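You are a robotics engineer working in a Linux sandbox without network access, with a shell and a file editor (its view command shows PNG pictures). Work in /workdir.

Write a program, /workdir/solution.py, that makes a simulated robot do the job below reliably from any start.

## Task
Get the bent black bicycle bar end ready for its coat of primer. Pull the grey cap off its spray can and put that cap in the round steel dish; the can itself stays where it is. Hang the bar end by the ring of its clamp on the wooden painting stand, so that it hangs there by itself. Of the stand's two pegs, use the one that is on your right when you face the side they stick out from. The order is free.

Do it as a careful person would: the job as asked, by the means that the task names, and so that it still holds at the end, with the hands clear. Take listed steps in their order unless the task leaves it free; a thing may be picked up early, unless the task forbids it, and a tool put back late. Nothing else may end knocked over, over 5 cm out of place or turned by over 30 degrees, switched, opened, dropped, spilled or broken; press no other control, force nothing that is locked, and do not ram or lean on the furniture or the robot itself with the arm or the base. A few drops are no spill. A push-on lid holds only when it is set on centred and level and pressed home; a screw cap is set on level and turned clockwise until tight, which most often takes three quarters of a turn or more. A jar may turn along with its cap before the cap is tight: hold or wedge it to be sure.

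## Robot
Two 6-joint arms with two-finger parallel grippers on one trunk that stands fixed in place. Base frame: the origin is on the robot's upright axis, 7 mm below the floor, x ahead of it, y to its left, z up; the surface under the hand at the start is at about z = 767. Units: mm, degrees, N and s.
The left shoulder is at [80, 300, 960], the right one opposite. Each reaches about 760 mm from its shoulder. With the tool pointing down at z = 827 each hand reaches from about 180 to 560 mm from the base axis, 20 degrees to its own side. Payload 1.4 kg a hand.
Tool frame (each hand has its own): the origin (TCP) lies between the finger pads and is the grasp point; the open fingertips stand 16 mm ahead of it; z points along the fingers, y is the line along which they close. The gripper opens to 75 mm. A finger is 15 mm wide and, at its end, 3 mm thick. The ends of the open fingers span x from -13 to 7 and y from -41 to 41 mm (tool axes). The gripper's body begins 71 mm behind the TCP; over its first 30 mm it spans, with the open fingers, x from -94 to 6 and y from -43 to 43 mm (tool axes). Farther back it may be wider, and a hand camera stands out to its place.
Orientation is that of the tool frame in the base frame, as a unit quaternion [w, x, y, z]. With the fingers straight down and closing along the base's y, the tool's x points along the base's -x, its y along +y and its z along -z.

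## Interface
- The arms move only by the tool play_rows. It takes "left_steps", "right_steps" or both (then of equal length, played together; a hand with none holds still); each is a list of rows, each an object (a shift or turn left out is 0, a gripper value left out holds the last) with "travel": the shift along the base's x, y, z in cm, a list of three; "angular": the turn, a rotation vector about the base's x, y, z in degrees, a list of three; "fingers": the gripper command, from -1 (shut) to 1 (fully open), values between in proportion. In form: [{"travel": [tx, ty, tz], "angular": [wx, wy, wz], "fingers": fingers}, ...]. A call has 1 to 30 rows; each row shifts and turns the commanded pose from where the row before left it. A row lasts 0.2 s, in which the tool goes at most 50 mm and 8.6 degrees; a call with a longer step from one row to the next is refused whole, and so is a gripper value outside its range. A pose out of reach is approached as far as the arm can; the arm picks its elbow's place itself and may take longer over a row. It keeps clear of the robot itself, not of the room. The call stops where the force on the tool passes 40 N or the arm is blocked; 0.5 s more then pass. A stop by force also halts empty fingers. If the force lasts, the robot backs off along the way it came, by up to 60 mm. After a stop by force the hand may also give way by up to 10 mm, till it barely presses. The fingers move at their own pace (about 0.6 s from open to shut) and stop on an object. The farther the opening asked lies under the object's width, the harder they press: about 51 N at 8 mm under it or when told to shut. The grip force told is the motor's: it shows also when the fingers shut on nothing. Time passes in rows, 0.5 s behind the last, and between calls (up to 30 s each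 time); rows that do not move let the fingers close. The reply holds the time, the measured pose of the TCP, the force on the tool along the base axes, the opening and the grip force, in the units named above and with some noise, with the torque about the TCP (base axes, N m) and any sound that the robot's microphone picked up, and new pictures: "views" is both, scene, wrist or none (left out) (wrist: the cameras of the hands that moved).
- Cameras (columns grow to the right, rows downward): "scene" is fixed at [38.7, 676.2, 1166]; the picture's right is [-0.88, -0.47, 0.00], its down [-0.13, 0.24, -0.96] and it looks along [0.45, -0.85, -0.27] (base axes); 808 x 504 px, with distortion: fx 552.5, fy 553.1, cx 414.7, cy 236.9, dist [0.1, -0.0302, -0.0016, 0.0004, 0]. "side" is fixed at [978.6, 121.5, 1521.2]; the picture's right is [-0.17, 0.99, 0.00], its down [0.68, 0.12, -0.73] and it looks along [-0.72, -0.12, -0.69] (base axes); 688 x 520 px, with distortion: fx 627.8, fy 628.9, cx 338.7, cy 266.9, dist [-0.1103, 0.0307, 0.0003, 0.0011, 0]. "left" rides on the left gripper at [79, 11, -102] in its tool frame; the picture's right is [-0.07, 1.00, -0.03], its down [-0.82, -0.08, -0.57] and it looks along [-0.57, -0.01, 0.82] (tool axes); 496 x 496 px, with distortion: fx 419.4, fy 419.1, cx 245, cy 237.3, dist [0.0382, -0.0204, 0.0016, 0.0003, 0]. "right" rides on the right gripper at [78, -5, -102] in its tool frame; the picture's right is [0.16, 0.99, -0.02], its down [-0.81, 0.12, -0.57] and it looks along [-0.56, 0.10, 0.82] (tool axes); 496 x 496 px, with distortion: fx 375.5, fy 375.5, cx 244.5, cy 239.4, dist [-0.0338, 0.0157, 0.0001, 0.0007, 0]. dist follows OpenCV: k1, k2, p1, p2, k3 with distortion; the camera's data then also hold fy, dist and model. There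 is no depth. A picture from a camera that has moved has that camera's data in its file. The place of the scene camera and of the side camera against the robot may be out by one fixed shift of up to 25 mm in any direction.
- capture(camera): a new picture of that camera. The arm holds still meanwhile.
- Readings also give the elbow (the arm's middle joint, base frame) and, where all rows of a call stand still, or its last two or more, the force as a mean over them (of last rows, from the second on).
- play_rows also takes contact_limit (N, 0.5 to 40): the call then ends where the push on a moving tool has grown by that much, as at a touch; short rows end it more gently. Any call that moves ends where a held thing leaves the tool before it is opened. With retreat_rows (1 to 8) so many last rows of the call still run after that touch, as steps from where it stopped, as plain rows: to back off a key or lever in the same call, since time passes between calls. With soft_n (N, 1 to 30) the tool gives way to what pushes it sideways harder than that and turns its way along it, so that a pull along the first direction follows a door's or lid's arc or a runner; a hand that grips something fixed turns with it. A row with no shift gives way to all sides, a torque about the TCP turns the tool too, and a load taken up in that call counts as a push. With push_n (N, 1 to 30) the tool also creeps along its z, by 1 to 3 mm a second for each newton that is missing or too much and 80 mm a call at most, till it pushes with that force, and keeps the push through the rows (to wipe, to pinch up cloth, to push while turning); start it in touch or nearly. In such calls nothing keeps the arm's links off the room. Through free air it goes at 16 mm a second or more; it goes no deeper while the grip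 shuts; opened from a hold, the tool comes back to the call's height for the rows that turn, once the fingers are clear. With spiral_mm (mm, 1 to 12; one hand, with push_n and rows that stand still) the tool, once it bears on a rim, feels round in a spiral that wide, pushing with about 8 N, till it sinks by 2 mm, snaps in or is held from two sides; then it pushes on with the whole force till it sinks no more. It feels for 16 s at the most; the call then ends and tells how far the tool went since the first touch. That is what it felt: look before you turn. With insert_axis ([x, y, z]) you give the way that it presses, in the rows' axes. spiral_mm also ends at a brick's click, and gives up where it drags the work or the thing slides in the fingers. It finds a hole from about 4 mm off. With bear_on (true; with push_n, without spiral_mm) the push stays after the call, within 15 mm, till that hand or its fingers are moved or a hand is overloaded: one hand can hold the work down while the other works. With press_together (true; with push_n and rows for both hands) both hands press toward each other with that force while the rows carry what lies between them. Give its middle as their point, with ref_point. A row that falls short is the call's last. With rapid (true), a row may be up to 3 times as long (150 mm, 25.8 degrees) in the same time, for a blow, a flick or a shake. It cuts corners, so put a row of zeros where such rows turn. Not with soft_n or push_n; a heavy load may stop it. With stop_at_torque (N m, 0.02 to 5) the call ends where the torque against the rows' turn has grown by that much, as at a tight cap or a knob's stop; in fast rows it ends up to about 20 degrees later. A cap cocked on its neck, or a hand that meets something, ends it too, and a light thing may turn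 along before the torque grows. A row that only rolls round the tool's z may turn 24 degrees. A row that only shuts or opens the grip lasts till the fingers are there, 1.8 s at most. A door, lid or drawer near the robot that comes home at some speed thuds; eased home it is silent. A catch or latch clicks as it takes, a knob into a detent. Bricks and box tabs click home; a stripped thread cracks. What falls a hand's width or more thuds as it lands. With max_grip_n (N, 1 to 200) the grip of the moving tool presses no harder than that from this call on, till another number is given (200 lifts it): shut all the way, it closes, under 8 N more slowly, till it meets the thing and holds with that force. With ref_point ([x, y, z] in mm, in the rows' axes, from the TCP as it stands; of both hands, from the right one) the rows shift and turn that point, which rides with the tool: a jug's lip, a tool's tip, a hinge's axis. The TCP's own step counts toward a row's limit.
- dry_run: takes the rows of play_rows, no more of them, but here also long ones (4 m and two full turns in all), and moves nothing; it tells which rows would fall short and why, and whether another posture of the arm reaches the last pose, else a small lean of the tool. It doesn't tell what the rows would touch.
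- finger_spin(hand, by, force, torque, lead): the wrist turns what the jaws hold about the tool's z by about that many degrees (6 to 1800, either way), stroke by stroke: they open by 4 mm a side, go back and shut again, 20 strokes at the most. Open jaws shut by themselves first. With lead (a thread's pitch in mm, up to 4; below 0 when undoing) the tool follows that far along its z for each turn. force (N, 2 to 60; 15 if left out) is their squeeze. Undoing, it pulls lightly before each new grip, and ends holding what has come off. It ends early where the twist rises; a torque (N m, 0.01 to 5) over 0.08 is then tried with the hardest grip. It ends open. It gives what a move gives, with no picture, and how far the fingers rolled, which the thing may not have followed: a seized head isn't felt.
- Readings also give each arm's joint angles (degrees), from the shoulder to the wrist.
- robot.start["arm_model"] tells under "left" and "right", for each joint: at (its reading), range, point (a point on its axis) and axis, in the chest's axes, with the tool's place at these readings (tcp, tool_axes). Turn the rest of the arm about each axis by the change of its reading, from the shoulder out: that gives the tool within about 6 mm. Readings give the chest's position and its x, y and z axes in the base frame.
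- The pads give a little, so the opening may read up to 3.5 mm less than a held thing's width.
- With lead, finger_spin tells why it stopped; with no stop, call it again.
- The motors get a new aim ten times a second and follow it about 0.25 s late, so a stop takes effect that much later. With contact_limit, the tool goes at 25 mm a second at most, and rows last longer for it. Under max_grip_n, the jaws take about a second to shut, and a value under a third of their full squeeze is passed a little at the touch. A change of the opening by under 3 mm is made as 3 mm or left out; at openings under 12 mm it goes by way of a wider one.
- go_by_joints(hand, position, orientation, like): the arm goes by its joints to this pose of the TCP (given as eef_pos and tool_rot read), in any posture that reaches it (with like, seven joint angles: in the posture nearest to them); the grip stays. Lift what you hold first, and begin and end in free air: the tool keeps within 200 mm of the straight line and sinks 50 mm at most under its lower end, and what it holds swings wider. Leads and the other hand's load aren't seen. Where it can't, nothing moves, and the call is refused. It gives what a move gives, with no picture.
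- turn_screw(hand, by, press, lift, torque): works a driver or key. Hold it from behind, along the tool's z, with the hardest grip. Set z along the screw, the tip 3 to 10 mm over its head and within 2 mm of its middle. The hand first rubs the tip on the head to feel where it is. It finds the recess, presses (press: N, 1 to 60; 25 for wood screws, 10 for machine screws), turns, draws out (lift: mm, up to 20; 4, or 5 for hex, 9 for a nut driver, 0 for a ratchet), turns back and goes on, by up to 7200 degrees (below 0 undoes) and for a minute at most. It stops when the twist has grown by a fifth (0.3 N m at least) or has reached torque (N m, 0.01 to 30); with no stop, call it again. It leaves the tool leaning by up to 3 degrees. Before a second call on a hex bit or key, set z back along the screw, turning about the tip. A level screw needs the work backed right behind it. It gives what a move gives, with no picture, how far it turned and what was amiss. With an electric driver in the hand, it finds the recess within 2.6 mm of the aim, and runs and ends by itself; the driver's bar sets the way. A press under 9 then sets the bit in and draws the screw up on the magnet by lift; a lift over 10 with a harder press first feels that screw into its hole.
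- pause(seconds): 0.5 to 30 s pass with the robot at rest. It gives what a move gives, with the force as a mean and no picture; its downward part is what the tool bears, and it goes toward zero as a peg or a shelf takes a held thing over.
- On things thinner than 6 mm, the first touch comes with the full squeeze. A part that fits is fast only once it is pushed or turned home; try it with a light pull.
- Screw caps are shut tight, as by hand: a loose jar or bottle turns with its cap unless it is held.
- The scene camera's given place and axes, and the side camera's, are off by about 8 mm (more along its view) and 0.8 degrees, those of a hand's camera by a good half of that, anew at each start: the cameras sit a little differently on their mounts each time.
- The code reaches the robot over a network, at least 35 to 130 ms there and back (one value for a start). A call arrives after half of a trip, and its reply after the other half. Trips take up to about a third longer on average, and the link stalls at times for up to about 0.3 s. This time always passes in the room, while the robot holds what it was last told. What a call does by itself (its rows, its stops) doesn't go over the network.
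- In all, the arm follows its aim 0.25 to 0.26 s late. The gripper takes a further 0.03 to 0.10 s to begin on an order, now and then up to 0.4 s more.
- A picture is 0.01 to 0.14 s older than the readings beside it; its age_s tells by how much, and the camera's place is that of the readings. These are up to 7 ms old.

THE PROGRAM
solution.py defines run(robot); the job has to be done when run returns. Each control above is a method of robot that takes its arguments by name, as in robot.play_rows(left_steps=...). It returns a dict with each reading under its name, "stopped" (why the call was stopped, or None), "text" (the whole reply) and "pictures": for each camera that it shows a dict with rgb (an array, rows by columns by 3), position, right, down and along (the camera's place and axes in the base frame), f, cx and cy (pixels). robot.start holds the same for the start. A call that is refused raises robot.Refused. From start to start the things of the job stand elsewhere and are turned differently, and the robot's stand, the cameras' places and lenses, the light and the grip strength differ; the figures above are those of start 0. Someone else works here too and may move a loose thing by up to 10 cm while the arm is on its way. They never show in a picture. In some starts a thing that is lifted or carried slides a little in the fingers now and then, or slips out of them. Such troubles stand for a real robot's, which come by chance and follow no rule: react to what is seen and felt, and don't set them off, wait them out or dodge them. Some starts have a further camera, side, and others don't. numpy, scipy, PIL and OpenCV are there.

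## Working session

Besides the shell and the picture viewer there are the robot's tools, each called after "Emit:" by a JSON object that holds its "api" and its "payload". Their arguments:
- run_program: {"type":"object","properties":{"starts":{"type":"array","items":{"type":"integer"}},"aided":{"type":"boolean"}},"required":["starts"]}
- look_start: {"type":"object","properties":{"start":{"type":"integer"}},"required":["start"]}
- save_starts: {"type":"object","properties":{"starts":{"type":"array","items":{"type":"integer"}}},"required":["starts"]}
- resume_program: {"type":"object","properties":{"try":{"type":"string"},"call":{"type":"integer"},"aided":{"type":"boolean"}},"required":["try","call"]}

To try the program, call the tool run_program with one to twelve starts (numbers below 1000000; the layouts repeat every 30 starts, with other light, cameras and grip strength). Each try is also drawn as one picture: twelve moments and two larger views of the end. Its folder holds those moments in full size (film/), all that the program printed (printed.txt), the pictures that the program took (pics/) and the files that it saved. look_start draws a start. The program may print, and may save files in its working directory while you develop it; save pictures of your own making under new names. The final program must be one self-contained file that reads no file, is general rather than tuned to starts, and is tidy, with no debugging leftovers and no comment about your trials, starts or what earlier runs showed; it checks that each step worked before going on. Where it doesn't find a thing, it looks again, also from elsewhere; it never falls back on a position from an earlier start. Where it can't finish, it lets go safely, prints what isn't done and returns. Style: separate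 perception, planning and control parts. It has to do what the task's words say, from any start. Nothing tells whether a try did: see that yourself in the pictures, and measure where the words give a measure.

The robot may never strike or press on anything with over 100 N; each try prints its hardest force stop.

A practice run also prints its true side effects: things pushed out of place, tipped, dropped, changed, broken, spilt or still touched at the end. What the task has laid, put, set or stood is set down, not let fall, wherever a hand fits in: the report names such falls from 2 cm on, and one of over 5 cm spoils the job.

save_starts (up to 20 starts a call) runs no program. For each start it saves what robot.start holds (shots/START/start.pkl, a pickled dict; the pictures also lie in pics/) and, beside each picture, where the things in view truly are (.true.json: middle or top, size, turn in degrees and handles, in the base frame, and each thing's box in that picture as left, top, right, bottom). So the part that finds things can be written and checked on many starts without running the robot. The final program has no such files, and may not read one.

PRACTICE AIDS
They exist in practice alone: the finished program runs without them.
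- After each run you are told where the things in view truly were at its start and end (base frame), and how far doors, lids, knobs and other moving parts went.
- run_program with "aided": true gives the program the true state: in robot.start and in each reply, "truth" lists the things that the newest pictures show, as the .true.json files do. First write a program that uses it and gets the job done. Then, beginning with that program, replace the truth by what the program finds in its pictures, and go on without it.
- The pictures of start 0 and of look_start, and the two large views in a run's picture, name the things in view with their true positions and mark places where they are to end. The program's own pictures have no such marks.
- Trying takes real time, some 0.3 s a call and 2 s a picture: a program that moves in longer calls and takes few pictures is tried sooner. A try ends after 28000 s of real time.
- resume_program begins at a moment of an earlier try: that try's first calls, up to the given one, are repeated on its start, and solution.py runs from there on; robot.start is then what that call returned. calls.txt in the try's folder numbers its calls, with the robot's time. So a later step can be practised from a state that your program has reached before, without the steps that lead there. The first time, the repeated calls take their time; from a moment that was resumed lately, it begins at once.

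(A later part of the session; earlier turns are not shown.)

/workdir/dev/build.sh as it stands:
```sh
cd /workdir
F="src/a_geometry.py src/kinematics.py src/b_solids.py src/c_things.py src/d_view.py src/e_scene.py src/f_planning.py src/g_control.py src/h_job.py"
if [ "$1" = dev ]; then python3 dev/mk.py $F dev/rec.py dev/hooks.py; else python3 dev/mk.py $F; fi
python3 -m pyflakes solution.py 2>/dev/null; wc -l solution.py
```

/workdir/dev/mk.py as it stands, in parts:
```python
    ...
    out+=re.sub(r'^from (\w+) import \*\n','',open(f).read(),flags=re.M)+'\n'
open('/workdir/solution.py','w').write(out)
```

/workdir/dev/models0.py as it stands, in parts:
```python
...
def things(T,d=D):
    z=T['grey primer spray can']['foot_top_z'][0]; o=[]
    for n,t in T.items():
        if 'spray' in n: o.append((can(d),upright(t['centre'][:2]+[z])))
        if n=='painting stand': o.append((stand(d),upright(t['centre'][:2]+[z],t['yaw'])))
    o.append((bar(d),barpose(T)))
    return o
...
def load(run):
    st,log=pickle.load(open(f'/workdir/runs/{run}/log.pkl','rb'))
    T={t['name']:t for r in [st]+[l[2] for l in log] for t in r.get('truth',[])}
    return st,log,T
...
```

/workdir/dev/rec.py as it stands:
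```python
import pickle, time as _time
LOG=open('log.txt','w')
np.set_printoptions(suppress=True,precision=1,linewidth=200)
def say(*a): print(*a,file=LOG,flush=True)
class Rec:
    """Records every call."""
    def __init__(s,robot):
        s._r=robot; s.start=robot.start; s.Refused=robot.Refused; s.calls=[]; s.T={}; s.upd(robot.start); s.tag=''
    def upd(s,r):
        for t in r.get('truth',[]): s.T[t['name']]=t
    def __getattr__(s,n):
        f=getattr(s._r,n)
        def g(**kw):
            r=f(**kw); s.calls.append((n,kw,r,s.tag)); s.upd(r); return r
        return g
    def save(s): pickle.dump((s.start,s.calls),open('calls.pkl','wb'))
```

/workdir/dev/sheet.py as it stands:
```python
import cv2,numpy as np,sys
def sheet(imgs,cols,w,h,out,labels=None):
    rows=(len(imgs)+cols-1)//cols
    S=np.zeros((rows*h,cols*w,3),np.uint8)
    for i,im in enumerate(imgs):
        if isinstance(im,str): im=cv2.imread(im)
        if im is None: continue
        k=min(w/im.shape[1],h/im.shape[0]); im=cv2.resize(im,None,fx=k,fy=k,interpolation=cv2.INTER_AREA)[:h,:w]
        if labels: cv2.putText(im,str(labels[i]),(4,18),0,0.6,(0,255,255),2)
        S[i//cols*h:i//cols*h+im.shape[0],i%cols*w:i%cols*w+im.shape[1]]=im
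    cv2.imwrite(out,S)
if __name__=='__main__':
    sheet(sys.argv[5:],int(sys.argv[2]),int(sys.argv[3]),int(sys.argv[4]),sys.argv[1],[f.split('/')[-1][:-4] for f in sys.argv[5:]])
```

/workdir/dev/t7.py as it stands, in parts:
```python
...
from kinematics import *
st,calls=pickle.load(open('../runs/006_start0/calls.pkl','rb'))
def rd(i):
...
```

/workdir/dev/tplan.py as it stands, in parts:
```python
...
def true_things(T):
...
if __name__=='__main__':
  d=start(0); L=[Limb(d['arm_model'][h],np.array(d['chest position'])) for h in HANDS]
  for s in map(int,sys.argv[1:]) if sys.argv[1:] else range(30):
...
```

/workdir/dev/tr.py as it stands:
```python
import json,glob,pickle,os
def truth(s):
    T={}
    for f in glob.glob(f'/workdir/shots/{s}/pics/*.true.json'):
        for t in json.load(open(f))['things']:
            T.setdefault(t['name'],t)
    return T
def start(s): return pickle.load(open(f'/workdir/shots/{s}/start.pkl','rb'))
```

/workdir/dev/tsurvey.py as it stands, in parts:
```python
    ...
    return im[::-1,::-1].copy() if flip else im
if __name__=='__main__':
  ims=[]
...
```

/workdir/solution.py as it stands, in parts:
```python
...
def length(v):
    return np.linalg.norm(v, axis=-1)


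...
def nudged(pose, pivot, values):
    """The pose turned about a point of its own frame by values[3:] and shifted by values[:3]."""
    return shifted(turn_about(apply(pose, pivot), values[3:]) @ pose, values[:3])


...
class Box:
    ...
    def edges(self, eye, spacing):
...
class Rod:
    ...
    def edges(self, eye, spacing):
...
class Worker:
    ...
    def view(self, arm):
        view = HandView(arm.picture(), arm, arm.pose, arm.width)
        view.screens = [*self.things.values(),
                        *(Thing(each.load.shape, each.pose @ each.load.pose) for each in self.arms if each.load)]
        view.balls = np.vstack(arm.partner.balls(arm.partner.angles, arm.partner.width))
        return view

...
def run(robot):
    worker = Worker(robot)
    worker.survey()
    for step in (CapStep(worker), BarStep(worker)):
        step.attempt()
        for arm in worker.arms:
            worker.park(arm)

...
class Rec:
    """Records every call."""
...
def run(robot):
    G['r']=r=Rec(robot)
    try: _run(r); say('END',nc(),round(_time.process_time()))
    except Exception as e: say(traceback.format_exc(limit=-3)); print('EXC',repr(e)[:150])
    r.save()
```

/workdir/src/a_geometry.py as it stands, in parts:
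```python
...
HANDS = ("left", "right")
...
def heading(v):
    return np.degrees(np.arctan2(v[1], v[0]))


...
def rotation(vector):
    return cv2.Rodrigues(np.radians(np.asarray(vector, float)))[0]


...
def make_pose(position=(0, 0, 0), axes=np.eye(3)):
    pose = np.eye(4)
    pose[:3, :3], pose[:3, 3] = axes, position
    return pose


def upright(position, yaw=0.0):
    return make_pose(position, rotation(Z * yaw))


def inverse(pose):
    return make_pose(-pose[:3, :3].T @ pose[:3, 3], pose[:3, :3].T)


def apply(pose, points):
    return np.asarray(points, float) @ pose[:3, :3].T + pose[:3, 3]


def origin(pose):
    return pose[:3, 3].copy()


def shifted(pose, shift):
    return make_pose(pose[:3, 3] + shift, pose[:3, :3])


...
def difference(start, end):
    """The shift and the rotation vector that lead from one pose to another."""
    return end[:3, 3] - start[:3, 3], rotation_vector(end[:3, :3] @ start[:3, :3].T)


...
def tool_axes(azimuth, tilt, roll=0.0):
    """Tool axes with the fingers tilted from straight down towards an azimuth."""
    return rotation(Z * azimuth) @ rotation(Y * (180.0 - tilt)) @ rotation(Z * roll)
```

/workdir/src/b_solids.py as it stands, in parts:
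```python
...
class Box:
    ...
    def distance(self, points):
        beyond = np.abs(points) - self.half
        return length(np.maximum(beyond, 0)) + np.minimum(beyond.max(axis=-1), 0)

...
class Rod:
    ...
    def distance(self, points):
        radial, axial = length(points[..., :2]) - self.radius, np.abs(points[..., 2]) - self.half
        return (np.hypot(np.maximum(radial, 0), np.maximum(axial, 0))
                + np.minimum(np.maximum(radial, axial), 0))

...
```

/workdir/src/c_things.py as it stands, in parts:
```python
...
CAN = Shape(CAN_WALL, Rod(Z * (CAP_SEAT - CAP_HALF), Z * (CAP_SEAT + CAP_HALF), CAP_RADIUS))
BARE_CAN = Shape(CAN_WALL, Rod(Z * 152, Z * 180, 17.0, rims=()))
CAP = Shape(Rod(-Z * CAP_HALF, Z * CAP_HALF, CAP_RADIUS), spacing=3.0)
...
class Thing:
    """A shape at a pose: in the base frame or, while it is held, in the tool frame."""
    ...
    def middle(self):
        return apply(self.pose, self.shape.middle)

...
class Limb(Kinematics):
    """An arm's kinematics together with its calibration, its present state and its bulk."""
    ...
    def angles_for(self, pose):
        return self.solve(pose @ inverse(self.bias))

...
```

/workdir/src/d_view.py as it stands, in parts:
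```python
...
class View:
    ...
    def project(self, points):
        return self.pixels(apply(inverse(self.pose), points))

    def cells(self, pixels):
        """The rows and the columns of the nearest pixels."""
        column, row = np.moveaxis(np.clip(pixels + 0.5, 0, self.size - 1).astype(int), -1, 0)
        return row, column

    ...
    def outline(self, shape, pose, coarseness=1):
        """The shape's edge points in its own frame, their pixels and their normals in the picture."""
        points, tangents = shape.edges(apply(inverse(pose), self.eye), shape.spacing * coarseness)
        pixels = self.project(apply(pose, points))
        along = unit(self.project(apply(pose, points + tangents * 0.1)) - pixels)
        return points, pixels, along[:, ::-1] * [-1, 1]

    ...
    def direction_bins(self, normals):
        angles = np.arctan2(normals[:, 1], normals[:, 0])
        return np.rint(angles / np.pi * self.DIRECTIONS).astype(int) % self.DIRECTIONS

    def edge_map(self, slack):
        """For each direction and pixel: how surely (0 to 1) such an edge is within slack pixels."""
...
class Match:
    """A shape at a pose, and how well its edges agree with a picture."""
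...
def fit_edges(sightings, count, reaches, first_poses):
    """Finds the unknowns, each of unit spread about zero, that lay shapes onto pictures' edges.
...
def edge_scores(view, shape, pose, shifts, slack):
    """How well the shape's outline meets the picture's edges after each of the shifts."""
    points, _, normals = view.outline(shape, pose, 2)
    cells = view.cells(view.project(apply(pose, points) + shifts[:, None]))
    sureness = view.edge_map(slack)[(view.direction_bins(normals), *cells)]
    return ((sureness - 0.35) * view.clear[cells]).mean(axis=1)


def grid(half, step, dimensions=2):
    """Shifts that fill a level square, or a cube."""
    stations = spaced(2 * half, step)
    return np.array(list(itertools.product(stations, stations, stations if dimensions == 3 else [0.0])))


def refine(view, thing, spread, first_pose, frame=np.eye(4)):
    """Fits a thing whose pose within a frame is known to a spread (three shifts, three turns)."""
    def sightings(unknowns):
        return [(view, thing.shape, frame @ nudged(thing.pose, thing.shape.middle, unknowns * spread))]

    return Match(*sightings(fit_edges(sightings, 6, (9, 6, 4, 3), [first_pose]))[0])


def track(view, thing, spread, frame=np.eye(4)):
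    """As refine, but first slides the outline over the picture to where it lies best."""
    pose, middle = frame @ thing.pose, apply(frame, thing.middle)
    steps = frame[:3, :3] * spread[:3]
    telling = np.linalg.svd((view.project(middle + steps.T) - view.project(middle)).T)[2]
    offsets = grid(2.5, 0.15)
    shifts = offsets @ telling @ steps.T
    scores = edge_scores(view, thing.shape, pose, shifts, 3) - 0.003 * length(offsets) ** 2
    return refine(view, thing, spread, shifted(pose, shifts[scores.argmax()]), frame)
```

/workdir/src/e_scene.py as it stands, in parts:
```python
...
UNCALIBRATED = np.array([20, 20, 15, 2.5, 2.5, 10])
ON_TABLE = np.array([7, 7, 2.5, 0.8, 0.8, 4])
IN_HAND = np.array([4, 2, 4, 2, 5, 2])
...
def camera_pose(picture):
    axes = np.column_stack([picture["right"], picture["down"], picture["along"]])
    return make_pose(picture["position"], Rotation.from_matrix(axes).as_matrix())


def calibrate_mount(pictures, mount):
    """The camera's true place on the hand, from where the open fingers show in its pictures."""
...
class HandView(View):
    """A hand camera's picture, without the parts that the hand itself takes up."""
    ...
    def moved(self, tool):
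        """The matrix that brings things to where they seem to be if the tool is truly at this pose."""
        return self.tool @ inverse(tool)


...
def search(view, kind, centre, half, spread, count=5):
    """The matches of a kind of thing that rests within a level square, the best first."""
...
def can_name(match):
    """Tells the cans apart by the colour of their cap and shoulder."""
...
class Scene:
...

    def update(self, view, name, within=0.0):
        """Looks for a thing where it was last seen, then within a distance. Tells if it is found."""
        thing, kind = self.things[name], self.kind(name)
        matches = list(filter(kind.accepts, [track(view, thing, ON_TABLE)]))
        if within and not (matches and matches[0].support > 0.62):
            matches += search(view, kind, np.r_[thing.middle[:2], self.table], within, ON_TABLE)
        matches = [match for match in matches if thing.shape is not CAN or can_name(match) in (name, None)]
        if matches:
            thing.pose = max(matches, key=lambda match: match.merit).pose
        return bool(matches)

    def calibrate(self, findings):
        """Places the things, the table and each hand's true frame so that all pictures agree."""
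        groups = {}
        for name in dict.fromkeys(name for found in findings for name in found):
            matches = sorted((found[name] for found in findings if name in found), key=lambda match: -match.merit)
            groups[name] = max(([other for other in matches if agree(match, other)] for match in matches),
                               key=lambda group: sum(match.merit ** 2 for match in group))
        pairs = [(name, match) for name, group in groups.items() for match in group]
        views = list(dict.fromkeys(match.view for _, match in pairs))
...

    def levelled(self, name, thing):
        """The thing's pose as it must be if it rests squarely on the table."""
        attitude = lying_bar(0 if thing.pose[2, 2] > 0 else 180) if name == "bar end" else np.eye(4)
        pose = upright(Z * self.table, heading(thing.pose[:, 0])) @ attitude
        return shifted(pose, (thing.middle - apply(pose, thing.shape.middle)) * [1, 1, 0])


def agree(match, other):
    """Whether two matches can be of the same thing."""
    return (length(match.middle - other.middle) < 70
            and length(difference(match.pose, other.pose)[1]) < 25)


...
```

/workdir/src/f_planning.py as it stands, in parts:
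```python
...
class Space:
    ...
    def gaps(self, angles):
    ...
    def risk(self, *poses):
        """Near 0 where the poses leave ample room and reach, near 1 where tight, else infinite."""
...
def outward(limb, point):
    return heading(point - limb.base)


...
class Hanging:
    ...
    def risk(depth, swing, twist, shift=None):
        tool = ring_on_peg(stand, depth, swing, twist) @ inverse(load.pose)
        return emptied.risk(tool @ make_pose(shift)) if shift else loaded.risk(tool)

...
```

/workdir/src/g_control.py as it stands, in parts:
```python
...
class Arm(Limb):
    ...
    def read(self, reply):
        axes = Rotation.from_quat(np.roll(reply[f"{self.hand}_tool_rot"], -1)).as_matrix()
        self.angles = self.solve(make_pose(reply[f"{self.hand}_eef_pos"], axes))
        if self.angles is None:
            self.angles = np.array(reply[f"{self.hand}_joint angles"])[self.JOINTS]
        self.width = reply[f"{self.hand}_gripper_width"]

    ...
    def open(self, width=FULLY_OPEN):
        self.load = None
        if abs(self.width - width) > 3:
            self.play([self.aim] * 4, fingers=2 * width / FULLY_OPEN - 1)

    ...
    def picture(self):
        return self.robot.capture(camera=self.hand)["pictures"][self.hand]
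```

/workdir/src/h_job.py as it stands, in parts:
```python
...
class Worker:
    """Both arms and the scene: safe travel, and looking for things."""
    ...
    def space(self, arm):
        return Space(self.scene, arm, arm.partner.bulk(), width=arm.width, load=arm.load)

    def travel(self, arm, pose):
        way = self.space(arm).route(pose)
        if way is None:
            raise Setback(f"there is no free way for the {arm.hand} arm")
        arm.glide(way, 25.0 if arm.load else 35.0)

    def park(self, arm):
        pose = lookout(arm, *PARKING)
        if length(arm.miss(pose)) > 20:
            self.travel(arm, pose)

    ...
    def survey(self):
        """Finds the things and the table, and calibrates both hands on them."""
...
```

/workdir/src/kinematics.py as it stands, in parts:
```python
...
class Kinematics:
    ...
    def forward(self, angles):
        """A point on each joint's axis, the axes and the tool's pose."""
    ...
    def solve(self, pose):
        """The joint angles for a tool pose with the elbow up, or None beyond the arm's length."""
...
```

```bash
cd /workdir && python3 - <<'EOF'
p='src/e_scene.py'; s=open(p).read()
a=s.index('    def update('); b=s.index('    def calibrate(')
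s=s[:a]+'''    def update(self, view, name, within):
        """Looks for a thing where it was last seen, then within a distance. Tells if it is found."""
        thing, kind = self.things[name], self.kind(name)
        match = track(view, Thing(thing.shape, self.levelled(name, thing)), ON_TABLE)
        matches = [match] if match.support > kind.support and match.seen > 0.25 else []
        if not matches or match.support < 0.62:
            matches += search(view, kind, np.r_[thing.middle[:2], self.table], within, ON_TABLE)
        matches = [match for match in matches if thing.shape is not CAN or can_name(match) in (name, None)]
        if matches:
            thing.pose = max(matches, key=lambda match: match.merit).pose
        return bool(matches)

'''+s[b:]
a=s.index('    def levelled('); b=s.index('def agree(')
s=s[:a]+'''    def levelled(self, name, thing):
        """The thing's pose as it must be if it rests squarely on the table."""
        attitude = max(self.kind(name).attitudes, key=lambda attitude: attitude[2, :3] @ thing.pose[2, :3])
        turn = thing.pose[:3, :3] @ attitude[:3, :3].T
        pose = upright(Z * self.table, heading(turn[:, 0])) @ attitude
        return shifted(pose, (thing.middle - apply(pose, thing.shape.middle)) * [1, 1, 0])


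'''+s[b:]
s=s.replace('ON_TABLE = np.array([7, 7, 2.5, 0.8, 0.8, 4])','ON_TABLE = np.array([7, 7, 5, 1.2, 1.2, 4])')
open(p,'w').write(s)
p='src/c_things.py'; s=open(p).read()
s=s.replace('Z * 180, 17.0','Z * 175, 17.0')
open(p,'w').write(s)
EOF
cat > dev/l.sh <<'EOF'
# last log from line matching $1
d=$(ls -d /workdir/runs/*/ | tail -1); echo $d; sed -n "/${1:-CAL}/,\$p" ${d}log.txt | grep -v '^    [~^]*$' | cut -c1-260
EOF
sh dev/build.sh dev
```

```text
1824 solution.py
```

Emit:
{"api": "run_program", "payload": {"starts": [0], "aided": true}}

```text
start 0: the program ran to its end; ended at 109 s after 53 calls; force stops 0; side effects: primer can is still touched; picture: runs/010_start0/film.png
truly, at the start (base frame, mm): grey primer spray can middle [437.0, 99.0, 854.0], turned -104.0 degrees; grey primer can cap middle [437.0, 99.0, 946.0], turned -104.0 degrees; steel parts dish middle [421.0, -174.0, 787.0], turned 9.0 degrees; right bar end middle [453.0, 267.0, 781.0], turned -173.0 degrees; right dowel top [634.0, -23.0, 1027.0], turned -157.0 degrees; gloss blue spray can middle [529.0, 408.0, 854.0], turned -37.0 degrees; bar of polishing compound middle [448.0, -438.0, 779.0], turned -87.0 degrees; pinch bolt middle [546.0, 249.0, 787.0], turned -173.0 degrees; gloss blue can cap middle [529.0, 408.0, 946.0], turned -37.0 degrees; polishing mop middle [548.0, -245.0, 790.0], turned -62.0 degrees; hex key middle [358.0, -503.0, 769.0], turned -62.0 degrees; gloss red spray can middle [518.0, 528.0, 854.0], turned -95.0 degrees; gloss red can cap middle [518.0, 528.0, 946.0], turned -95.0 degrees; sanding block middle [421.0, -600.0, 782.0], turned -130.0 degrees; blue rag middle [726.0, 295.0, 768.0], its own corners [[639.0, 355.0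, 768.0], [666.0, 208.0, 768.0], [813.0, 235.0, 768.0], [786.0, 381.0, 768.0]], 100% lying open; painting stand middle [699.0, 4.0, 912.0], turned -157.0 degrees
truly, at the end (base frame, mm): grey primer spray can middle [437.0, 99.0, 854.0], turned -103.0 degrees; grey primer can cap middle [437.0, 99.0, 946.0], turned -103.0 degrees; steel parts dish middle [421.0, -174.0, 787.0], turned 9.0 degrees; right bar end middle [453.0, 267.0, 781.0], turned -173.0 degrees; right dowel top [634.0, -23.0, 1027.0], turned -157.0 degrees; pinch bolt middle [546.0, 249.0, 787.0], turned -173.0 degrees; painting stand middle [699.0, 4.0, 912.0], turned -157.0 degrees; gloss blue can cap middle [529.0, 408.0, 946.0], turned -37.0 degrees; gloss blue spray can middle [529.0, 408.0, 854.0], turned -37.0 degrees; blue rag middle [726.0, 295.0, 768.0], its own corners [[639.0, 355.0, 768.0], [666.0, 208.0, 768.0], [813.0, 235.0, 768.0], [786.0, 381.0, 768.0]], 100% lying open; polishing mop middle [548.0, -245.0, 790.0], turned -62.0 degrees; gloss red spray can middle [518.0, 528.0, 854.0], turned -95.0 degrees; gloss red can cap middle [518.0, 528.0, 946.0], turned -95.0 degrees
EXC Setback('the grey can does not show where it was')
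```

```bash
sh /workdir/dev/l.sh
```

```text
/workdir/runs/010_start0/
CAL table 766.1 [array([ 1.4,  2.7,  0.1, -2.7,  0.9,  0.1]), array([ 0.9, -0.7, -1.1,  0.4,  0.6,  1.7])] [('blue can', array([529.1, 406. ])), ('stand', array([696.4,   2.5])), ('bar end', array([522.3, 243.7])), ('grey can', array([434.5,  97.7])), ('dish',
#26 see l grey can True 0.79/1.00 [434.   93.  769.5] d [-1.7 -3.9  3.3] tilt 0.7 v10
PLAN cap holder right [(92, 84.0), (-89, 45.0)]
   settle r 4 [ 0.5  0.1 -0.6]
#33 see r grey can True 0.73/0.64 [440.4  99.6 767.1] d [ 6.8  5.  -2.3] tilt 0.5 v11
   settle r 2 [-0.1 -0.  -0.7]
#36 see r grey can True 0.81/0.68 [440.   98.9 766.2] d [-0.3 -0.3 -0.9] tilt 0.3 v12
   settle r 4 [0.4 0.7 0.4]
   move r [ 0.6 -0.7  3.1]
   settle r 1 [-0.2 -0.2 -0.6]
#43 CLOSE r 65.1 [439.3  98.7 884.8]
   settle l 1 [ 0.4 -0.2  1.2]
#46 see l grey can True 0.79/0.35 [450.9  88.3 772.4] d [ 5.2 -5.1  5.8] tilt 3.7 v13
   settle l 6 [ 0.6 -0.4 -0.2]
#53 see l grey can False 0.48/0.41 [450.9  88.3 772.4] d [0. 0. 0.] tilt 3.7 v14
#53 SETBACK the grey can does not show where it was
Traceback (most recent call last):
  File "solution.py", line 1532, in uncap
    self.reach_round(taker, take, can)
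  File "solution.py", line 1549, in reach_round
    self.worker.glance(arm, "grey can")
  File "solution.py", line 1470, in glance
    raise Setback(f"the {name} does not show where it was")
<run_path>.Setback: the grey can does not show where it was
```

```bash
cd /workdir && python3 dev/sheet.py dev/s1.jpg 3 496 496 runs/010_start0/v1[234]*.jpg
```

```text
(no output)
```

View /workdir/dev/s1.jpg

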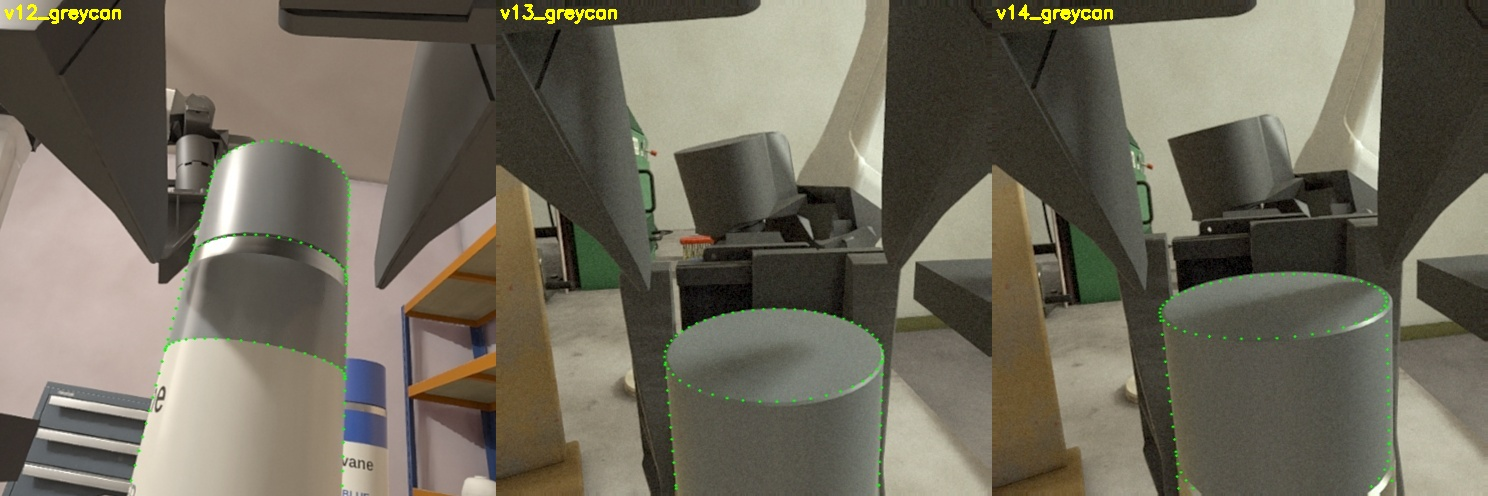

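```bash
cd /workdir && python3 - <<'EOF'
p='src/d_view.py'; s=open(p).read()
a=s.index('def refine(')
s=s[:a]+'''def refine(view, thing, spread, first_pose, frame=np.eye(4)):
    """Fits a thing whose pose within a frame is known to a spread (three shifts, three turns)."""
    def sightings(unknowns):
        return [(view, thing.shape, frame @ nudged(thing.pose, thing.shape.middle, unknowns * spread))]

    slack = view.slack(apply(frame, thing.middle))
    return Match(*sightings(fit_edges(sightings, 6, (3 * slack, 2 * slack, slack + 1, 3), [first_pose]))[0])


def track(view, thing, spread, frame=np.eye(4)):
    """As refine, but first slides the outline over the picture to where it lies best."""
    pose, middle = frame @ thing.pose, apply(frame, thing.middle)
    steps = frame[:3, :3] * spread[:3]
    telling = np.linalg.svd((view.project(middle + steps.T) - view.project(middle)).T)[2]
    offsets = grid(2.5, 0.15)
    shifts = offsets @ telling @ steps.T
    scores = edge_scores(view, thing.shape, pose, shifts, view.slack(middle)) - 0.003 * length(offsets) ** 2
    return refine(view, thing, spread, shifted(pose, shifts[scores.argmax()]), frame)
'''
s=s.replace('''    def cells(self, pixels):''','''    def slack(self, point):
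        """The pixels by which a roughly placed outline near this point may miss its edges."""
        return int(np.clip(2.0 * self.focal[0] / length(point - self.eye), 3, 7))

    def cells(self, pixels):''')
open(p,'w').write(s)
p='src/e_scene.py'; s=open(p).read()
s=s.replace('''        match = track(view, Thing(thing.shape, self.levelled(name, thing)), ON_TABLE)
        matches = [match] if match.support > kind.support and match.seen > 0.25 else []
        if not matches or match.support < 0.62:
''','''        matches = [track(view, Thing(thing.shape, pose), ON_TABLE) for pose in (thing.pose, self.levelled(name, thing))]
        matches = [match for match in matches if match.support > kind.support and match.seen > 0.25]
        if not any(match.support > 0.62 for match in matches):
''')
open(p,'w').write(s)
EOF
cat > dev/replay.py <<'EOF'
"""python3 replay.py RUN : replays the recorded replies into the current dev build (stops where they end or differ)."""
import sys,os,pickle,runpy,numpy as np
class Out(BaseException): pass
class Fake:
    class Refused(Exception): pass
    def __init__(s,d,upto=10**9): s.start,s.calls=pickle.load(open(d+'/calls.pkl','rb')); s.i=0; s.upto=upto
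    def __getattr__(s,n):
        def f(**kw):
            if s.i>=min(len(s.calls),s.upto): raise Out('end')
            m,k,r,_=s.calls[s.i]
            if m!=n or set(k)!=set(kw) or k.get('camera')!=kw.get('camera'): raise Out('differs at %d: %s %s'%(s.i,m,n))
            s.i+=1; return r
        return f
def replay(d,upto=10**9,sol='/workdir/solution.py'):
    d=os.path.abspath(d); os.makedirs('/tmp/rp',exist_ok=True); os.system('rm -f /tmp/rp/*'); os.chdir('/tmp/rp')
    g={'__name__':'sol'}; import types; m=types.ModuleType('sol'); sys.modules['sol']=m; exec(compile(open(sol).read(),sol,'exec'),m.__dict__)
    m.Rec.save=lambda s:None
    try: m.run(Fake(d,upto))
    except Out as e: print('replay:',e)
    return m
if __name__=='__main__':
    replay(sys.argv[1]); os.system("sed -n '/%s/,$p' /tmp/rp/log.txt | cut -c1-220"%(sys.argv[2] if sys.argv[2:] else 'PLAN'))
EOF
sh dev/build.sh dev; python3 dev/replay.py runs/010_start0 CLOSE
```

```text
1829 solution.py
#43 CLOSE r 65.1 [439.3  98.7 884.8]
   settle l 1 [ 0.5 -0.2  1.1]
#46 see l grey can True 0.79/0.35 [451.   88.4 772.4] d [ 5.2 -5.1  5.8] tilt 3.7 v13
   settle l 6 [ 0.6 -0.4 -0.2]
#53 see l grey can True 0.79/0.41 [451.4  86.5 773.2] d [-0.4  0.8  0.7] tilt 4.7 v14
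replay: end
```

```bash
cd /workdir && cat > dev/exp_cal.py <<'EOF'
def _run(robot):
    w=Worker(robot); w.survey(); rng=np.random.default_rng(1); out=[]
    st=w.things['stand']; can=w.things['grey can']
    for arm in w.arms:
        sp=w.space(arm); cands=[]
        for _ in range(6000):
            tgt=(st.middle*[1,1,0]+can.middle*[1,1,0])/2+Z*880+rng.normal(0,30,3)
            axes=tool_axes(outward(arm,tgt)+rng.uniform(-90,90),rng.uniform(5,85),rng.uniform(-50,50))
            sight=axes@rotation(-Y*22)@Z*rng.uniform(300,480)
            P=make_pose(tgt-sight-axes@origin(arm.mount),axes)
            if sp.risk(P)<0.25 and sp.gaps(arm.angles_for(P)).min()>50 and P[2,3]>900: cands.append((arm.angles_for(P),P))
        ch=[(arm.angles,None)]
        for _ in range(14): ch.append(max(cands,key=lambda c:min(length(c[0]-d[0]) for d in ch)))
        for q,P in ch[1:]:
            try: w.travel(arm,P)
            except Setback: continue
            arm.picture(); say(arm.hand,q)
        w.park(arm)
EOF
F="src/a_geometry.py src/kinematics.py src/b_solids.py src/c_things.py src/d_view.py src/e_scene.py src/f_planning.py src/g_control.py src/h_job.py"; python3 dev/mk.py $F dev/rec.py dev/hooks.py dev/exp_cal.py
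```

```text
(no output)
```

Emit:
{"api": "run_program", "payload": {"starts": [0,10], "aided": true}}

```text
start 0: the program ran to its end; ended at 242 s after 90 calls; force stops 0; side effects: none; picture: runs/011_start0/film.png
truly, at the start (base frame, mm): grey primer spray can middle [437.0, 99.0, 854.0], turned -104.0 degrees; grey primer can cap middle [437.0, 99.0, 946.0], turned -104.0 degrees; steel parts dish middle [421.0, -174.0, 787.0], turned 9.0 degrees; right bar end middle [453.0, 267.0, 781.0], turned -173.0 degrees; right dowel top [634.0, -23.0, 1027.0], turned -157.0 degrees; gloss blue spray can middle [529.0, 408.0, 854.0], turned -37.0 degrees; bar of polishing compound middle [448.0, -438.0, 779.0], turned -87.0 degrees; pinch bolt middle [546.0, 249.0, 787.0], turned -173.0 degrees; gloss blue can cap middle [529.0, 408.0, 946.0], turned -37.0 degrees; polishing mop middle [548.0, -245.0, 790.0], turned -62.0 degrees; hex key middle [358.0, -503.0, 769.0], turned -62.0 degrees; gloss red spray can middle [518.0, 528.0, 854.0], turned -95.0 degrees; gloss red can cap middle [518.0, 528.0, 946.0], turned -95.0 degrees; sanding block middle [421.0, -600.0, 782.0], turned -130.0 degrees; blue rag middle [726.0, 295.0, 768.0], its own corners [[639.0, 355.0, 768.0], [666.0, 208.0, 768.0], [813.0, 235.0, 768.0], [786.0, 381.0, 768.0]], 100% lying open; painting stand middle [699.0, 4.0, 912.0], turned -157.0 degrees
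truly, at the end (base frame, mm): grey primer spray can middle [437.0, 99.0, 854.0], turned -104.0 degrees; grey primer can cap middle [437.0, 99.0, 946.0], turned -104.0 degrees; steel parts dish middle [421.0, -174.0, 787.0], turned 9.0 degrees; right bar end middle [453.0, 267.0, 781.0], turned -173.0 degrees; right dowel top [634.0, -23.0, 1027.0], turned -157.0 degrees; gloss blue can cap middle [529.0, 408.0, 946.0], turned -37.0 degrees; gloss red can cap middle [518.0, 528.0, 946.0], turned -95.0 degrees; gloss blue spray can middle [529.0, 408.0, 854.0], turned -37.0 degrees; hex key middle [358.0, -503.0, 769.0], turned -62.0 degrees; bar of polishing compound middle [448.0, -438.0, 779.0], turned -87.0 degrees; gloss red spray can middle [518.0, 528.0, 854.0], turned -95.0 degrees; sanding block middle [421.0, -600.0, 782.0], turned -130.0 degrees; pinch bolt middle [546.0, 249.0, 787.0], turned -173.0 degrees; polishing mop middle [548.0, -245.0, 790.0], turned -62.0 degrees
truly, parts that move: table vice screw turns from -634 (shut) to 2336 (open) degrees: 0 at the start, 0 to 0 on the way, 0 at the end; table vice jaw slides from -7 (shut) to 26 (open) mm: 0 at the start, 0 to 0 on the way, 0 at the end

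start 10: the program ran to its end; ended at 246 s after 86 calls; force stops 0; side effects: none; picture: runs/011_start10/film.png
truly, at the start (base frame, mm): grey primer spray can middle [415.0, -66.0, 842.0], turned 157.0 degrees; grey primer can cap middle [415.0, -66.0, 934.0], turned 157.0 degrees; steel parts dish middle [338.0, -256.0, 777.0], turned -78.0 degrees; right bar end middle [484.0, 177.0, 769.0], turned 170.0 degrees; right dowel top [621.0, -135.0, 1015.0], turned -159.0 degrees; polishing mop middle [481.0, -373.0, 778.0], turned -142.0 degrees; gloss blue spray can middle [577.0, 308.0, 842.0], turned -121.0 degrees; gloss blue can cap middle [577.0, 308.0, 934.0], turned -121.0 degrees; gloss red spray can middle [587.0, 423.0, 842.0], turned -56.0 degrees; gloss red can cap middle [587.0, 423.0, 934.0], turned -56.0 degrees; bar of polishing compound middle [350.0, -514.0, 767.0], turned -95.0 degrees; hex key middle [268.0, -471.0, 757.0], turned -130.0 degrees; pinch bolt middle [568.0, 133.0, 775.0], turned 170.0 degrees; painting stand middle [686.0, -110.0, 900.0], turned -159.0 degrees; sanding block middle [297.0, -677.0, 770.0], turned -133.0 degrees; blue rag middle [768.0, 164.0, 756.0], its own corners [[692.0, 238.0, 756.0], [694.0, 89.0, 756.0], [843.0, 91.0, 756.0], [842.0, 239.0, 756.0]], 100% lying open
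truly, at the end (base frame, mm): grey primer spray can middle [415.0, -66.0, 842.0], turned 157.0 degrees; grey primer can cap middle [415.0, -66.0, 934.0], turned 157.0 degrees; steel parts dish middle [338.0, -256.0, 777.0], turned -78.0 degrees; right bar end middle [484.0, 177.0, 769.0], turned 170.0 degrees; right dowel top [621.0, -135.0, 1015.0], turned -159.0 degrees; hex key middle [268.0, -471.0, 757.0], turned -130.0 degrees; gloss blue can cap middle [577.0, 308.0, 934.0], turned -121.0 degrees; bar of polishing compound middle [350.0, -514.0, 767.0], turned -95.0 degrees; gloss red can cap middle [587.0, 423.0, 934.0], turned -56.0 degrees; polishing mop middle [481.0, -373.0, 778.0], turned -142.0 degrees; gloss blue spray can middle [577.0, 308.0, 842.0], turned -121.0 degrees; gloss red spray can middle [587.0, 423.0, 842.0], turned -56.0 degrees; sanding block middle [297.0, -677.0, 770.0], turned -133.0 degrees
truly, parts that move: table vice screw turns from -634 (shut) to 2336 (open) degrees: 0 at the start, 0 to 0 on the way, 0 at the end; table vice jaw slides from -7 (shut) to 26 (open) mm: 0 at the start, 0 to 0 on the way, 0 at the end; drill table slides from 0 (shut) to 200 (open) mm: -0 at the start, -0 to -0 on the way, -0 at the end
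```

```bash
sh /workdir/dev/l.sh
```

```text
/workdir/runs/011_start10/
CAL table 752.5 [array([-0.4,  0.6,  1.6,  0. ,  0.8, -0.4]), array([-1.9,  1.5, -1.7, -2.1, -2.8, -1.3])] [('red can', array([588. , 423.8])), ('blue can', array([578.2, 307.9])), ('stand', array([ 688.9, -110.8])), ('bar end', array([548. , 136.1])), ('grey 
left [ 32.6   4.5 162.6 -67.3  78.7 -48.4]
left [ 83.9  11.9 102.   45.9 148.7  99.3]
left [  16.3   35.    51.9   75.8   56.5 -104.8]
left [ 11.9  39.2  91.6 -10.4  21.2 -38.6]
left [ -4.1 -51.1 155.3  16.4  40.6 -48.1]
left [ 39.3 -29.1 161.6 -17.3  86.8  47.2]
left [ 69.7  36.2  53.6  70.4 125.5  14.4]
left [ 48.5  -6.6 119.9  15.9 108.8 -28.4]
left [-14.2   3.6 108.8  54.1  28.4 -76. ]
left [ 42.2 -14.6 103.2  48.4  91.6  46.8]
left [  8.7  18.2 133.9 -35.1  40.2  24.4]
left [23.3 37.7 53.2 51.5 60.2 12.5]
left [ 86.5 -25.  136.3  30.7 142.5  28.1]
left [ -4.1   4.3 144.6 -19.7  31.5 -83.9]
right [ 82.5 -19.  134.9  34.3 148.7 106.1]
right [ -4.1   0.7 162.  -55.9  44.3 -50.5]
right [ -17.4   30.7   85.1   54.8   28.2 -109.2]
right [ 51.5 -34.1 151.1   1.5 124.8 -32.4]
right [ 37.6  21.1  65.   74.8 102.9  84. ]
right [-27.1 -40.9 147.1  36.3  43.9 -67.3]
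right [ 23.5 -57.  145.6  29.3  78.8  45.6]
right [-10.3  27.7 101.1  21.   24.  -13.3]
right [ 64.7  -9.4 112.9  60.  132.9  19.3]
right [ 22.2  36.4  53.5  71.5  89.2 -41.9]
right [  5.5  -4.1 149.7 -26.6  71.4  13.7]
right [-19.7  18.  129.7 -14.7  14.4 -89.2]
right [ 18.4 -14.1 108.8  49.4  81.7 -58. ]
right [ 50.  -26.5 151.9  -2.6 126.7  60.6]
END #86 41
```

```bash
cd /workdir/dev && cat > tcal.py <<'EOF'
from tplan import *
import pickle
np.set_printoptions(suppress=True,precision=1,linewidth=190)
def views_of(d):
    st,calls=pickle.load(open(d+'/calls.pkl','rb')); T={}
    for r in [st]+[c[2] for c in calls[:26]]:
        for t in r.get('truth',[]): T.setdefault(t['name'],t)
    last=st; out={'left':[],'right':[]}
    for n,kw,r,_ in calls:
        if n=='capture':
            h=kw['camera']; P=make_pose(last[h+'_eef_pos'],Rotation.from_quat(np.roll(last[h+'_tool_rot'],-1)).as_matrix())
            out[h].append((r['pictures'][h],P,last[h+'_gripper_width']))
        else: last=r
    return st,T,out
if __name__=='__main__':
  res={}
  for d in sys.argv[1:]:
    st,T,V=views_of(d); sc=true_things(T)
    for h in HANDS:
        L=Limb(st['arm_model'][h],np.array(st['chest position'])); P0=make_pose(st[h+'_eef_pos'],Rotation.from_quat(np.roll(st[h+'_tool_rot'],-1)).as_matrix())
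        L.mount=calibrate_mount([v[0] for v in V[h][:4]],inverse(P0)@camera_pose(st['pictures'][h])); R=[]
        for p,P,w in V[h]:
            v=HandView(p,L,P,w); best=None
            th=[t for t in sc.things.values() if Match(v,t.shape,t.pose).seen>.15]
            if not th: continue
            pts=[];nb=[]
            for t in th:
                a,_,n=v.outline(t.shape,t.pose,2); pts.append(apply(t.pose,a)); nb.append(v.direction_bins(n))
            pts=np.vstack(pts); nb=np.concatenate(nb); E=v.edge_map(5)
            for e in itertools.product(np.arange(-7,7.1,.7),np.arange(-7,7.1,.7),np.arange(-7.5,7.6,1.5)):
                c=v.cells(v.project(apply(v.moved(P@make_pose(axes=rotation(e))),pts))); s=((E[(nb,*c)]-.35)*v.clear[c]).mean()
                if best is None or s>best[0]: best=s,e
            def tool(u): return P@nudged(np.eye(4),np.zeros(3),u*[8,8,8,5,5,5])
            def sg(u): return [(v,t.shape,v.moved(tool(u))@t.pose) for t in th]
            u=fit_edges(sg,6,(12,8,5,3,3),[v.moved(P@make_pose(axes=rotation(best[1])))@t.pose for t in th])
            ms=[Match(*s) for s in sg(u)]; sup=np.average([m.support for m in ms],weights=[m.seen+1e-6 for m in ms])
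            q=L.solve(P); 
            if sup>.55 and sum(m.seen for m in ms)>1.2: R.append((q,P,tool(u)))
            if d==sys.argv[1]: print(h[0],q.round(),u*[8,8,8,5,5,5],'%.2f %.1f'%(sup,sum(m.seen for m in ms)))
        res[d,h]=(L,R)
  pickle.dump(res,open('cal.pkl','wb'))
EOF
python3 tcal.py ../runs/011_start0 ../runs/011_start10
```

```text
l [-7. -6. 93. 81. 92.  8.] [ 1.   2.  -0.3 -2.9  0.8 -0.6] 0.80 2.2
l [22. -5. 82. 76. 90. -0.] [ 0.   4.5 -0.1 -3.1  1.3 -0.7] 0.68 2.2
l [36.  3. 84. 81. 90. -2.] [-0.9  5.9 -0.7 -3.5  1.4 -0.3] 0.71 2.5
l [14. -5. 92. 80. 91.  2.] [-1.7  2.   0.2 -3.1  1.1 -0.2] 0.77 2.6
l [-19.  -9.  92.  80.  94.  13.] [ 2.3  2.4 -0.2 -2.4  0.8 -0.4] 0.82 1.7
l [ -28.   -2.  145.    8.   25. -107.] [ 1.6 -5.3  6.4  1.9  2.7 -2.1] 0.57 2.7
l [ 64.  27. 122. -29. 159.  56.] [-3.1  0.7  1.8 -1.8 -3.1  0.8] 0.79 0.6
l [ 61.  43.  53.  72. 138.  96.] [-2.9 -4.5 -0.9  0.1 -4.2  0.7] 0.58 1.3
l [   2.   47.   51.   69.   30. -106.] [ 4.8 -6.3  6.9  2.3  2.9 -2.3] 0.73 1.2
l [-13.  -2. 145. -13.  32.  13.] [ 0.8  3.6  8.1 -2.9  0.1 -2.5] 0.57 1.5
l [ 49. -62. 149.  31. 107.  57.] [-4.3  5.7  4.6 -2.1 -2.4 -0.1] 0.62 2.1
l [ 22. -48. 141.  33.  85. -48.] [ 4.8  0.7  1.9 -0.9  3.1 -0.7] 0.65 2.6
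l [ 63.  -3. 115.  38. 134.   8.] [-2.1  6.1  0.2 -3.7  0.1  0.7] 0.63 1.9
l [-18.  -4. 112.  57.  32. -41.] [ 5.2  1.4  5.4 -1.2  2.9 -2.1] 0.64 2.3
l [ 31.  16.  72.  66.  87. -46.] [ 1.6  2.3 -0.3 -1.2  3.6 -0.5] 0.67 1.9
l [ 76.  -3. 112.  42. 143. 101.] [-4.1 -3.4  3.4  0.4 -4.1  1. ] 0.71 2.1
l [ 11. -18. 161. -33.  65. -49.] [ 6.2 -0.9  3.4 -0.7  2.9 -1.6] 0.56 2.0
l [ 44.  20.  57.  77. 106.  23.] [-2.4  2.5 -1.5 -3.6 -0.2 -0.1] 0.74 1.5
l [ 10. -38. 128.  42.  65.  29.] [ 1.1  5.4  2.4 -3.  -0.3 -1.4] 0.68 1.8
r [-7. -6. 93. 81. 92.  8.] [-3.6 -2.6  1.6 -0.1  0.2  1.5] 0.72 1.2
r [22. -5. 83. 75. 90.  0.] [-0.4 -0.9 -1.4  0.3  0.4  1.5] 0.61 3.6
r [36.  3. 84. 81. 90. -1.] [ 0.7 -3.  -0.1  0.4  0.3  1.5] 0.65 2.6
r [14. -5. 92. 81. 91.  2.] [-2.  -3.  -1.8  0.1  0.6  1. ] 0.67 2.1
r [ 58.  16. 155. -74. 123. -45.] [ 0.2 -1.3 -1.4  0.3  0.8  1.1] 0.50 2.5
r [ 85.  11. 112.  38. 151. 105.] [-0.8 -2.4 -3.1 -0.7 -0.2  1. ] 0.70 2.3
r [-15.  26. 118.  -3.  11. -97.] [-1.5  1.7 -0.6 -0.4  1.1  2. ] 0.57 4.7
r [  0.  17. 151. -67.  28.  36.] [-0.8  1.3 -1.6 -0.1  0.2  1.6] 0.60 1.4
r [ 50. -48. 159.   7.  98.  27.] [-0.3 -1.7 -1.3  0.2  0.3  1.4] 0.69 4.9
r [ -6.  50.  55.  78.  17. -78.] [ 0.4  1.9  0.1 -0.3  1.5  1.5] 0.60 3.7
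r [ 61.  35.  55.  74. 117.  26.] [0.6 0.4 1.  0.5 0.5 1.4] 0.71 2.7
r [ 11. -30. 157. -18.  56. -49.] [-0.7  2.4 -2.8  0.2  1.   1.9] 0.41 4.2
r [ 45.   6. 109.  24. 109. -24.] [ 3.4 -1.4 -0.7 -0.   0.5  1.5] 0.68 1.8
r [ -1.  29. 105.  18.  19. -15.] [0.9 2.1 0.7 0.2 0.9 1.8] 0.39 3.8
r [ -3.  -9. 102.  57.  49. -85.] [ 0.9  1.9 -1.3 -0.2  1.   1.5] 0.58 4.7
r [ 29.  33.  50.  75.  80. -46.] [ 1.2 -0.  -0.5  0.2  1.3  1.7] 0.60 3.8
r [ 46.  -1. 109.  26. 105.  59.] [-0.1 -2.5 -2.9 -0.   0.3  1.1] 0.72 1.6
r [ 34.   1. 151. -44.  84.   5.] [-1.   0.8 -1.4  0.1  0.9  1.6] 0.52 3.7
```

```bash
cd /workdir/dev && cat > tcal2.py <<'EOF'
from tcal import *
from scipy.optimize import least_squares
res=pickle.load(open('cal.pkl','rb'))
Z3=np.zeros(3)
models={
 'tool6':(6,lambda L,q,u:L.forward(q)[2]@nudged(np.eye(4),Z3,u)),
 'joint6':(6,lambda L,q,u:L.forward(q+u)[2]),
 'joint6+base3':(9,lambda L,q,u:shifted(L.forward(q+u[:6])[2],u[6:9])),
 'joint6+tool3':(9,lambda L,q,u:L.forward(q+u[:6])[2]@make_pose(u[6:9])),
 'joint6+tool6':(12,lambda L,q,u:L.forward(q+u[:6])[2]@nudged(np.eye(4),Z3,u[6:12])),
 'joint6+tool6+base3':(15,lambda L,q,u:shifted(L.forward(q+u[:6])[2]@nudged(np.eye(4),Z3,u[6:12]),u[12:15])),
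 'joint6+tool6+base6':(18,lambda L,q,u:nudged(np.eye(4),L.points[0],u[12:18])@L.forward(q+u[:6])[2]@nudged(np.eye(4),Z3,u[6:12])),
}
for k,(L,R) in res.items():
    print(k,len(R))
    for n,(c,f) in models.items():
        def r(u): return np.array([np.r_[difference(f(L,q,u),Tt)] for q,P,Tt in R])
        s=least_squares(lambda u:np.r_[(r(u)*[1,1,1,5,5,5]).ravel(),u*.15],np.zeros(c),loss='soft_l1',f_scale=2)
        e=r(s.x); print('  %-20s pos %.1f max %.1f rot %.2f'%(n,np.sqrt((e[:,:3]**2).sum(1).mean()),length(e[:,:3]).max(),np.sqrt((e[:,3:]**2).sum(1).mean())),s.x)
EOF
python3 tcal2.py
```

```text
('../runs/011_start0', 'left') 17
  tool6                pos 5.4 max 9.2 rot 3.03 [ 0.4  2.4  1.3 -2.5  0.8 -0.5]
  joint6               pos 4.0 max 7.8 rot 0.65 [ 1.   1.  -0.9  1.2  3.5  1.3]
  joint6+base3         pos 1.9 max 3.4 rot 0.61 [ 0.7  0.2  0.   1.2  3.5  1.1  3.8 -4.   1.2]
  joint6+tool3         pos 3.4 max 5.3 rot 0.64 [ 0.9  0.7 -0.9  1.6  3.5  1.3 -1.1 -0.8  2.5]
  joint6+tool6         pos 3.6 max 5.7 rot 0.58 [ 0.9  0.8 -1.   1.7  3.6  1.1 -1.3 -1.2  2.4  0.1 -0.2 -0.2]
  joint6+tool6+base3   pos 1.9 max 3.3 rot 0.50 [ 0.7  0.3  0.   1.3  3.6  0.4 -0.   0.4 -0.8  0.2 -0.3 -0.7  3.8 -5.6  1.2]
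  joint6+tool6+base6   pos 1.7 max 3.1 rot 0.31 [ 0.3  0.9  0.2  1.2  3.5  0.5  0.   0.3 -1.2  0.2  0.  -0.7  5.3 -5.6 -0.2 -0.3 -1.  -0.3]
('../runs/011_start0', 'right') 14
  tool6                pos 2.7 max 4.7 rot 0.61 [-0.1 -0.7 -0.9  0.   0.6  1.4]
  joint6               pos 3.0 max 5.7 rot 0.65 [-0.  -0.1  0.   0.3  0.4  1.4]
  joint6+base3         pos 1.9 max 2.9 rot 0.60 [ 0.4  0.2  0.6 -0.4  0.5  1.7  1.1 -3.4  3.8]
  joint6+tool3         pos 2.2 max 4.0 rot 0.61 [ 0.2 -0.   0.4 -0.   0.5  1.6 -1.6 -1.8 -1.7]
  joint6+tool6         pos 2.2 max 3.8 rot 0.35 [ 0.2 -0.2  0.6 -0.3  0.7  0.5 -1.3 -0.7 -1.5 -0.3  0.5  1. ]
  joint6+tool6+base3   pos 1.8 max 2.6 rot 0.36 [ 0.3  0.1  0.5 -0.5  0.6  0.7 -1.  -0.4  0.3 -0.3  0.5  0.9 -1.1 -2.2  2.4]
  joint6+tool6+base6   pos 1.7 max 2.6 rot 0.32 [ 0.2  0.4  0.5 -0.5  0.6  0.8 -1.  -0.2  0.2 -0.3  0.6  1.  -0.4 -2.7  1.7  0.  -0.5  0.1]
('../runs/011_start10', 'left') 17
  tool6                pos 3.8 max 6.5 rot 1.17 [1.  1.4 0.7 0.3 0.6 0. ]
  joint6               pos 3.7 max 6.5 rot 0.76 [-0.   0.5 -0.2  0.7  0.2 -0.3]
  joint6+base3         pos 2.9 max 4.5 rot 0.71 [ 0.4  0.2  0.7  0.2  0.4 -0.   3.2  2.1  3.4]
  joint6+tool3         pos 3.0 max 5.8 rot 0.73 [ 0.2  0.4  0.1  0.5  0.2 -0.1 -1.7  2.5 -0.7]
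  joint6+tool6         pos 3.3 max 5.3 rot 0.55 [ 0.2  0.3  0.2  0.5  0.6 -0.7 -1.7  1.6 -0.7  0.5 -0.  -0.5]
  joint6+tool6+base3   pos 3.1 max 5.0 rot 0.54 [ 0.2  0.3  0.7  0.2  0.6 -0.6 -0.9  1.4 -0.7  0.5 -0.1 -0.5  1.1 -0.6  2.6]
  joint6+tool6+base6   pos 1.6 max 3.3 rot 0.29 [ 0.1  0.8  0.7  0.1  0.2 -0.1 -0.8  1.   0.1  0.6  0.2 -0.6  3.4  2.2  1.8  0.4 -1.2 -0.1]
('../runs/011_start10', 'right') 16
  tool6                pos 8.6 max 14.3 rot 3.06 [-2.5  4.3 -8.3 -1.3 -1.  -1.5]
  joint6               pos 9.3 max 14.3 rot 0.57 [-0.2 -2.2  1.2 -1.9 -2.1 -1.5]
  joint6+base3         pos 1.3 max 2.8 rot 0.54 [ -0.3   0.3   0.   -3.2  -2.1  -1.6 -14.1  -3.6   4. ]
  joint6+tool3         pos 5.5 max 8.9 rot 0.58 [-0.1 -1.4  1.7 -3.2 -2.  -1.5  1.7  2.  -9.4]
  joint6+tool6         pos 5.7 max 9.4 rot 0.43 [-0.1 -1.5  1.8 -3.4 -1.9 -0.3  1.8  1.3 -9.2 -0.2  0.4 -1.3]
  joint6+tool6+base3   pos 1.4 max 3.5 rot 0.33 [ -0.5   0.1   0.2  -3.4  -2.   -1.3   0.4  -1.   -0.5  -0.3   0.4  -0.5 -14.3  -1.8   3.4]
  joint6+tool6+base6   pos 1.4 max 3.5 rot 0.33 [ -0.2   0.1   0.2  -3.4  -2.   -1.2   0.4  -1.   -0.5  -0.3   0.4  -0.5 -14.3  -1.9   3.4  -0.   -0.   -0.2]
```

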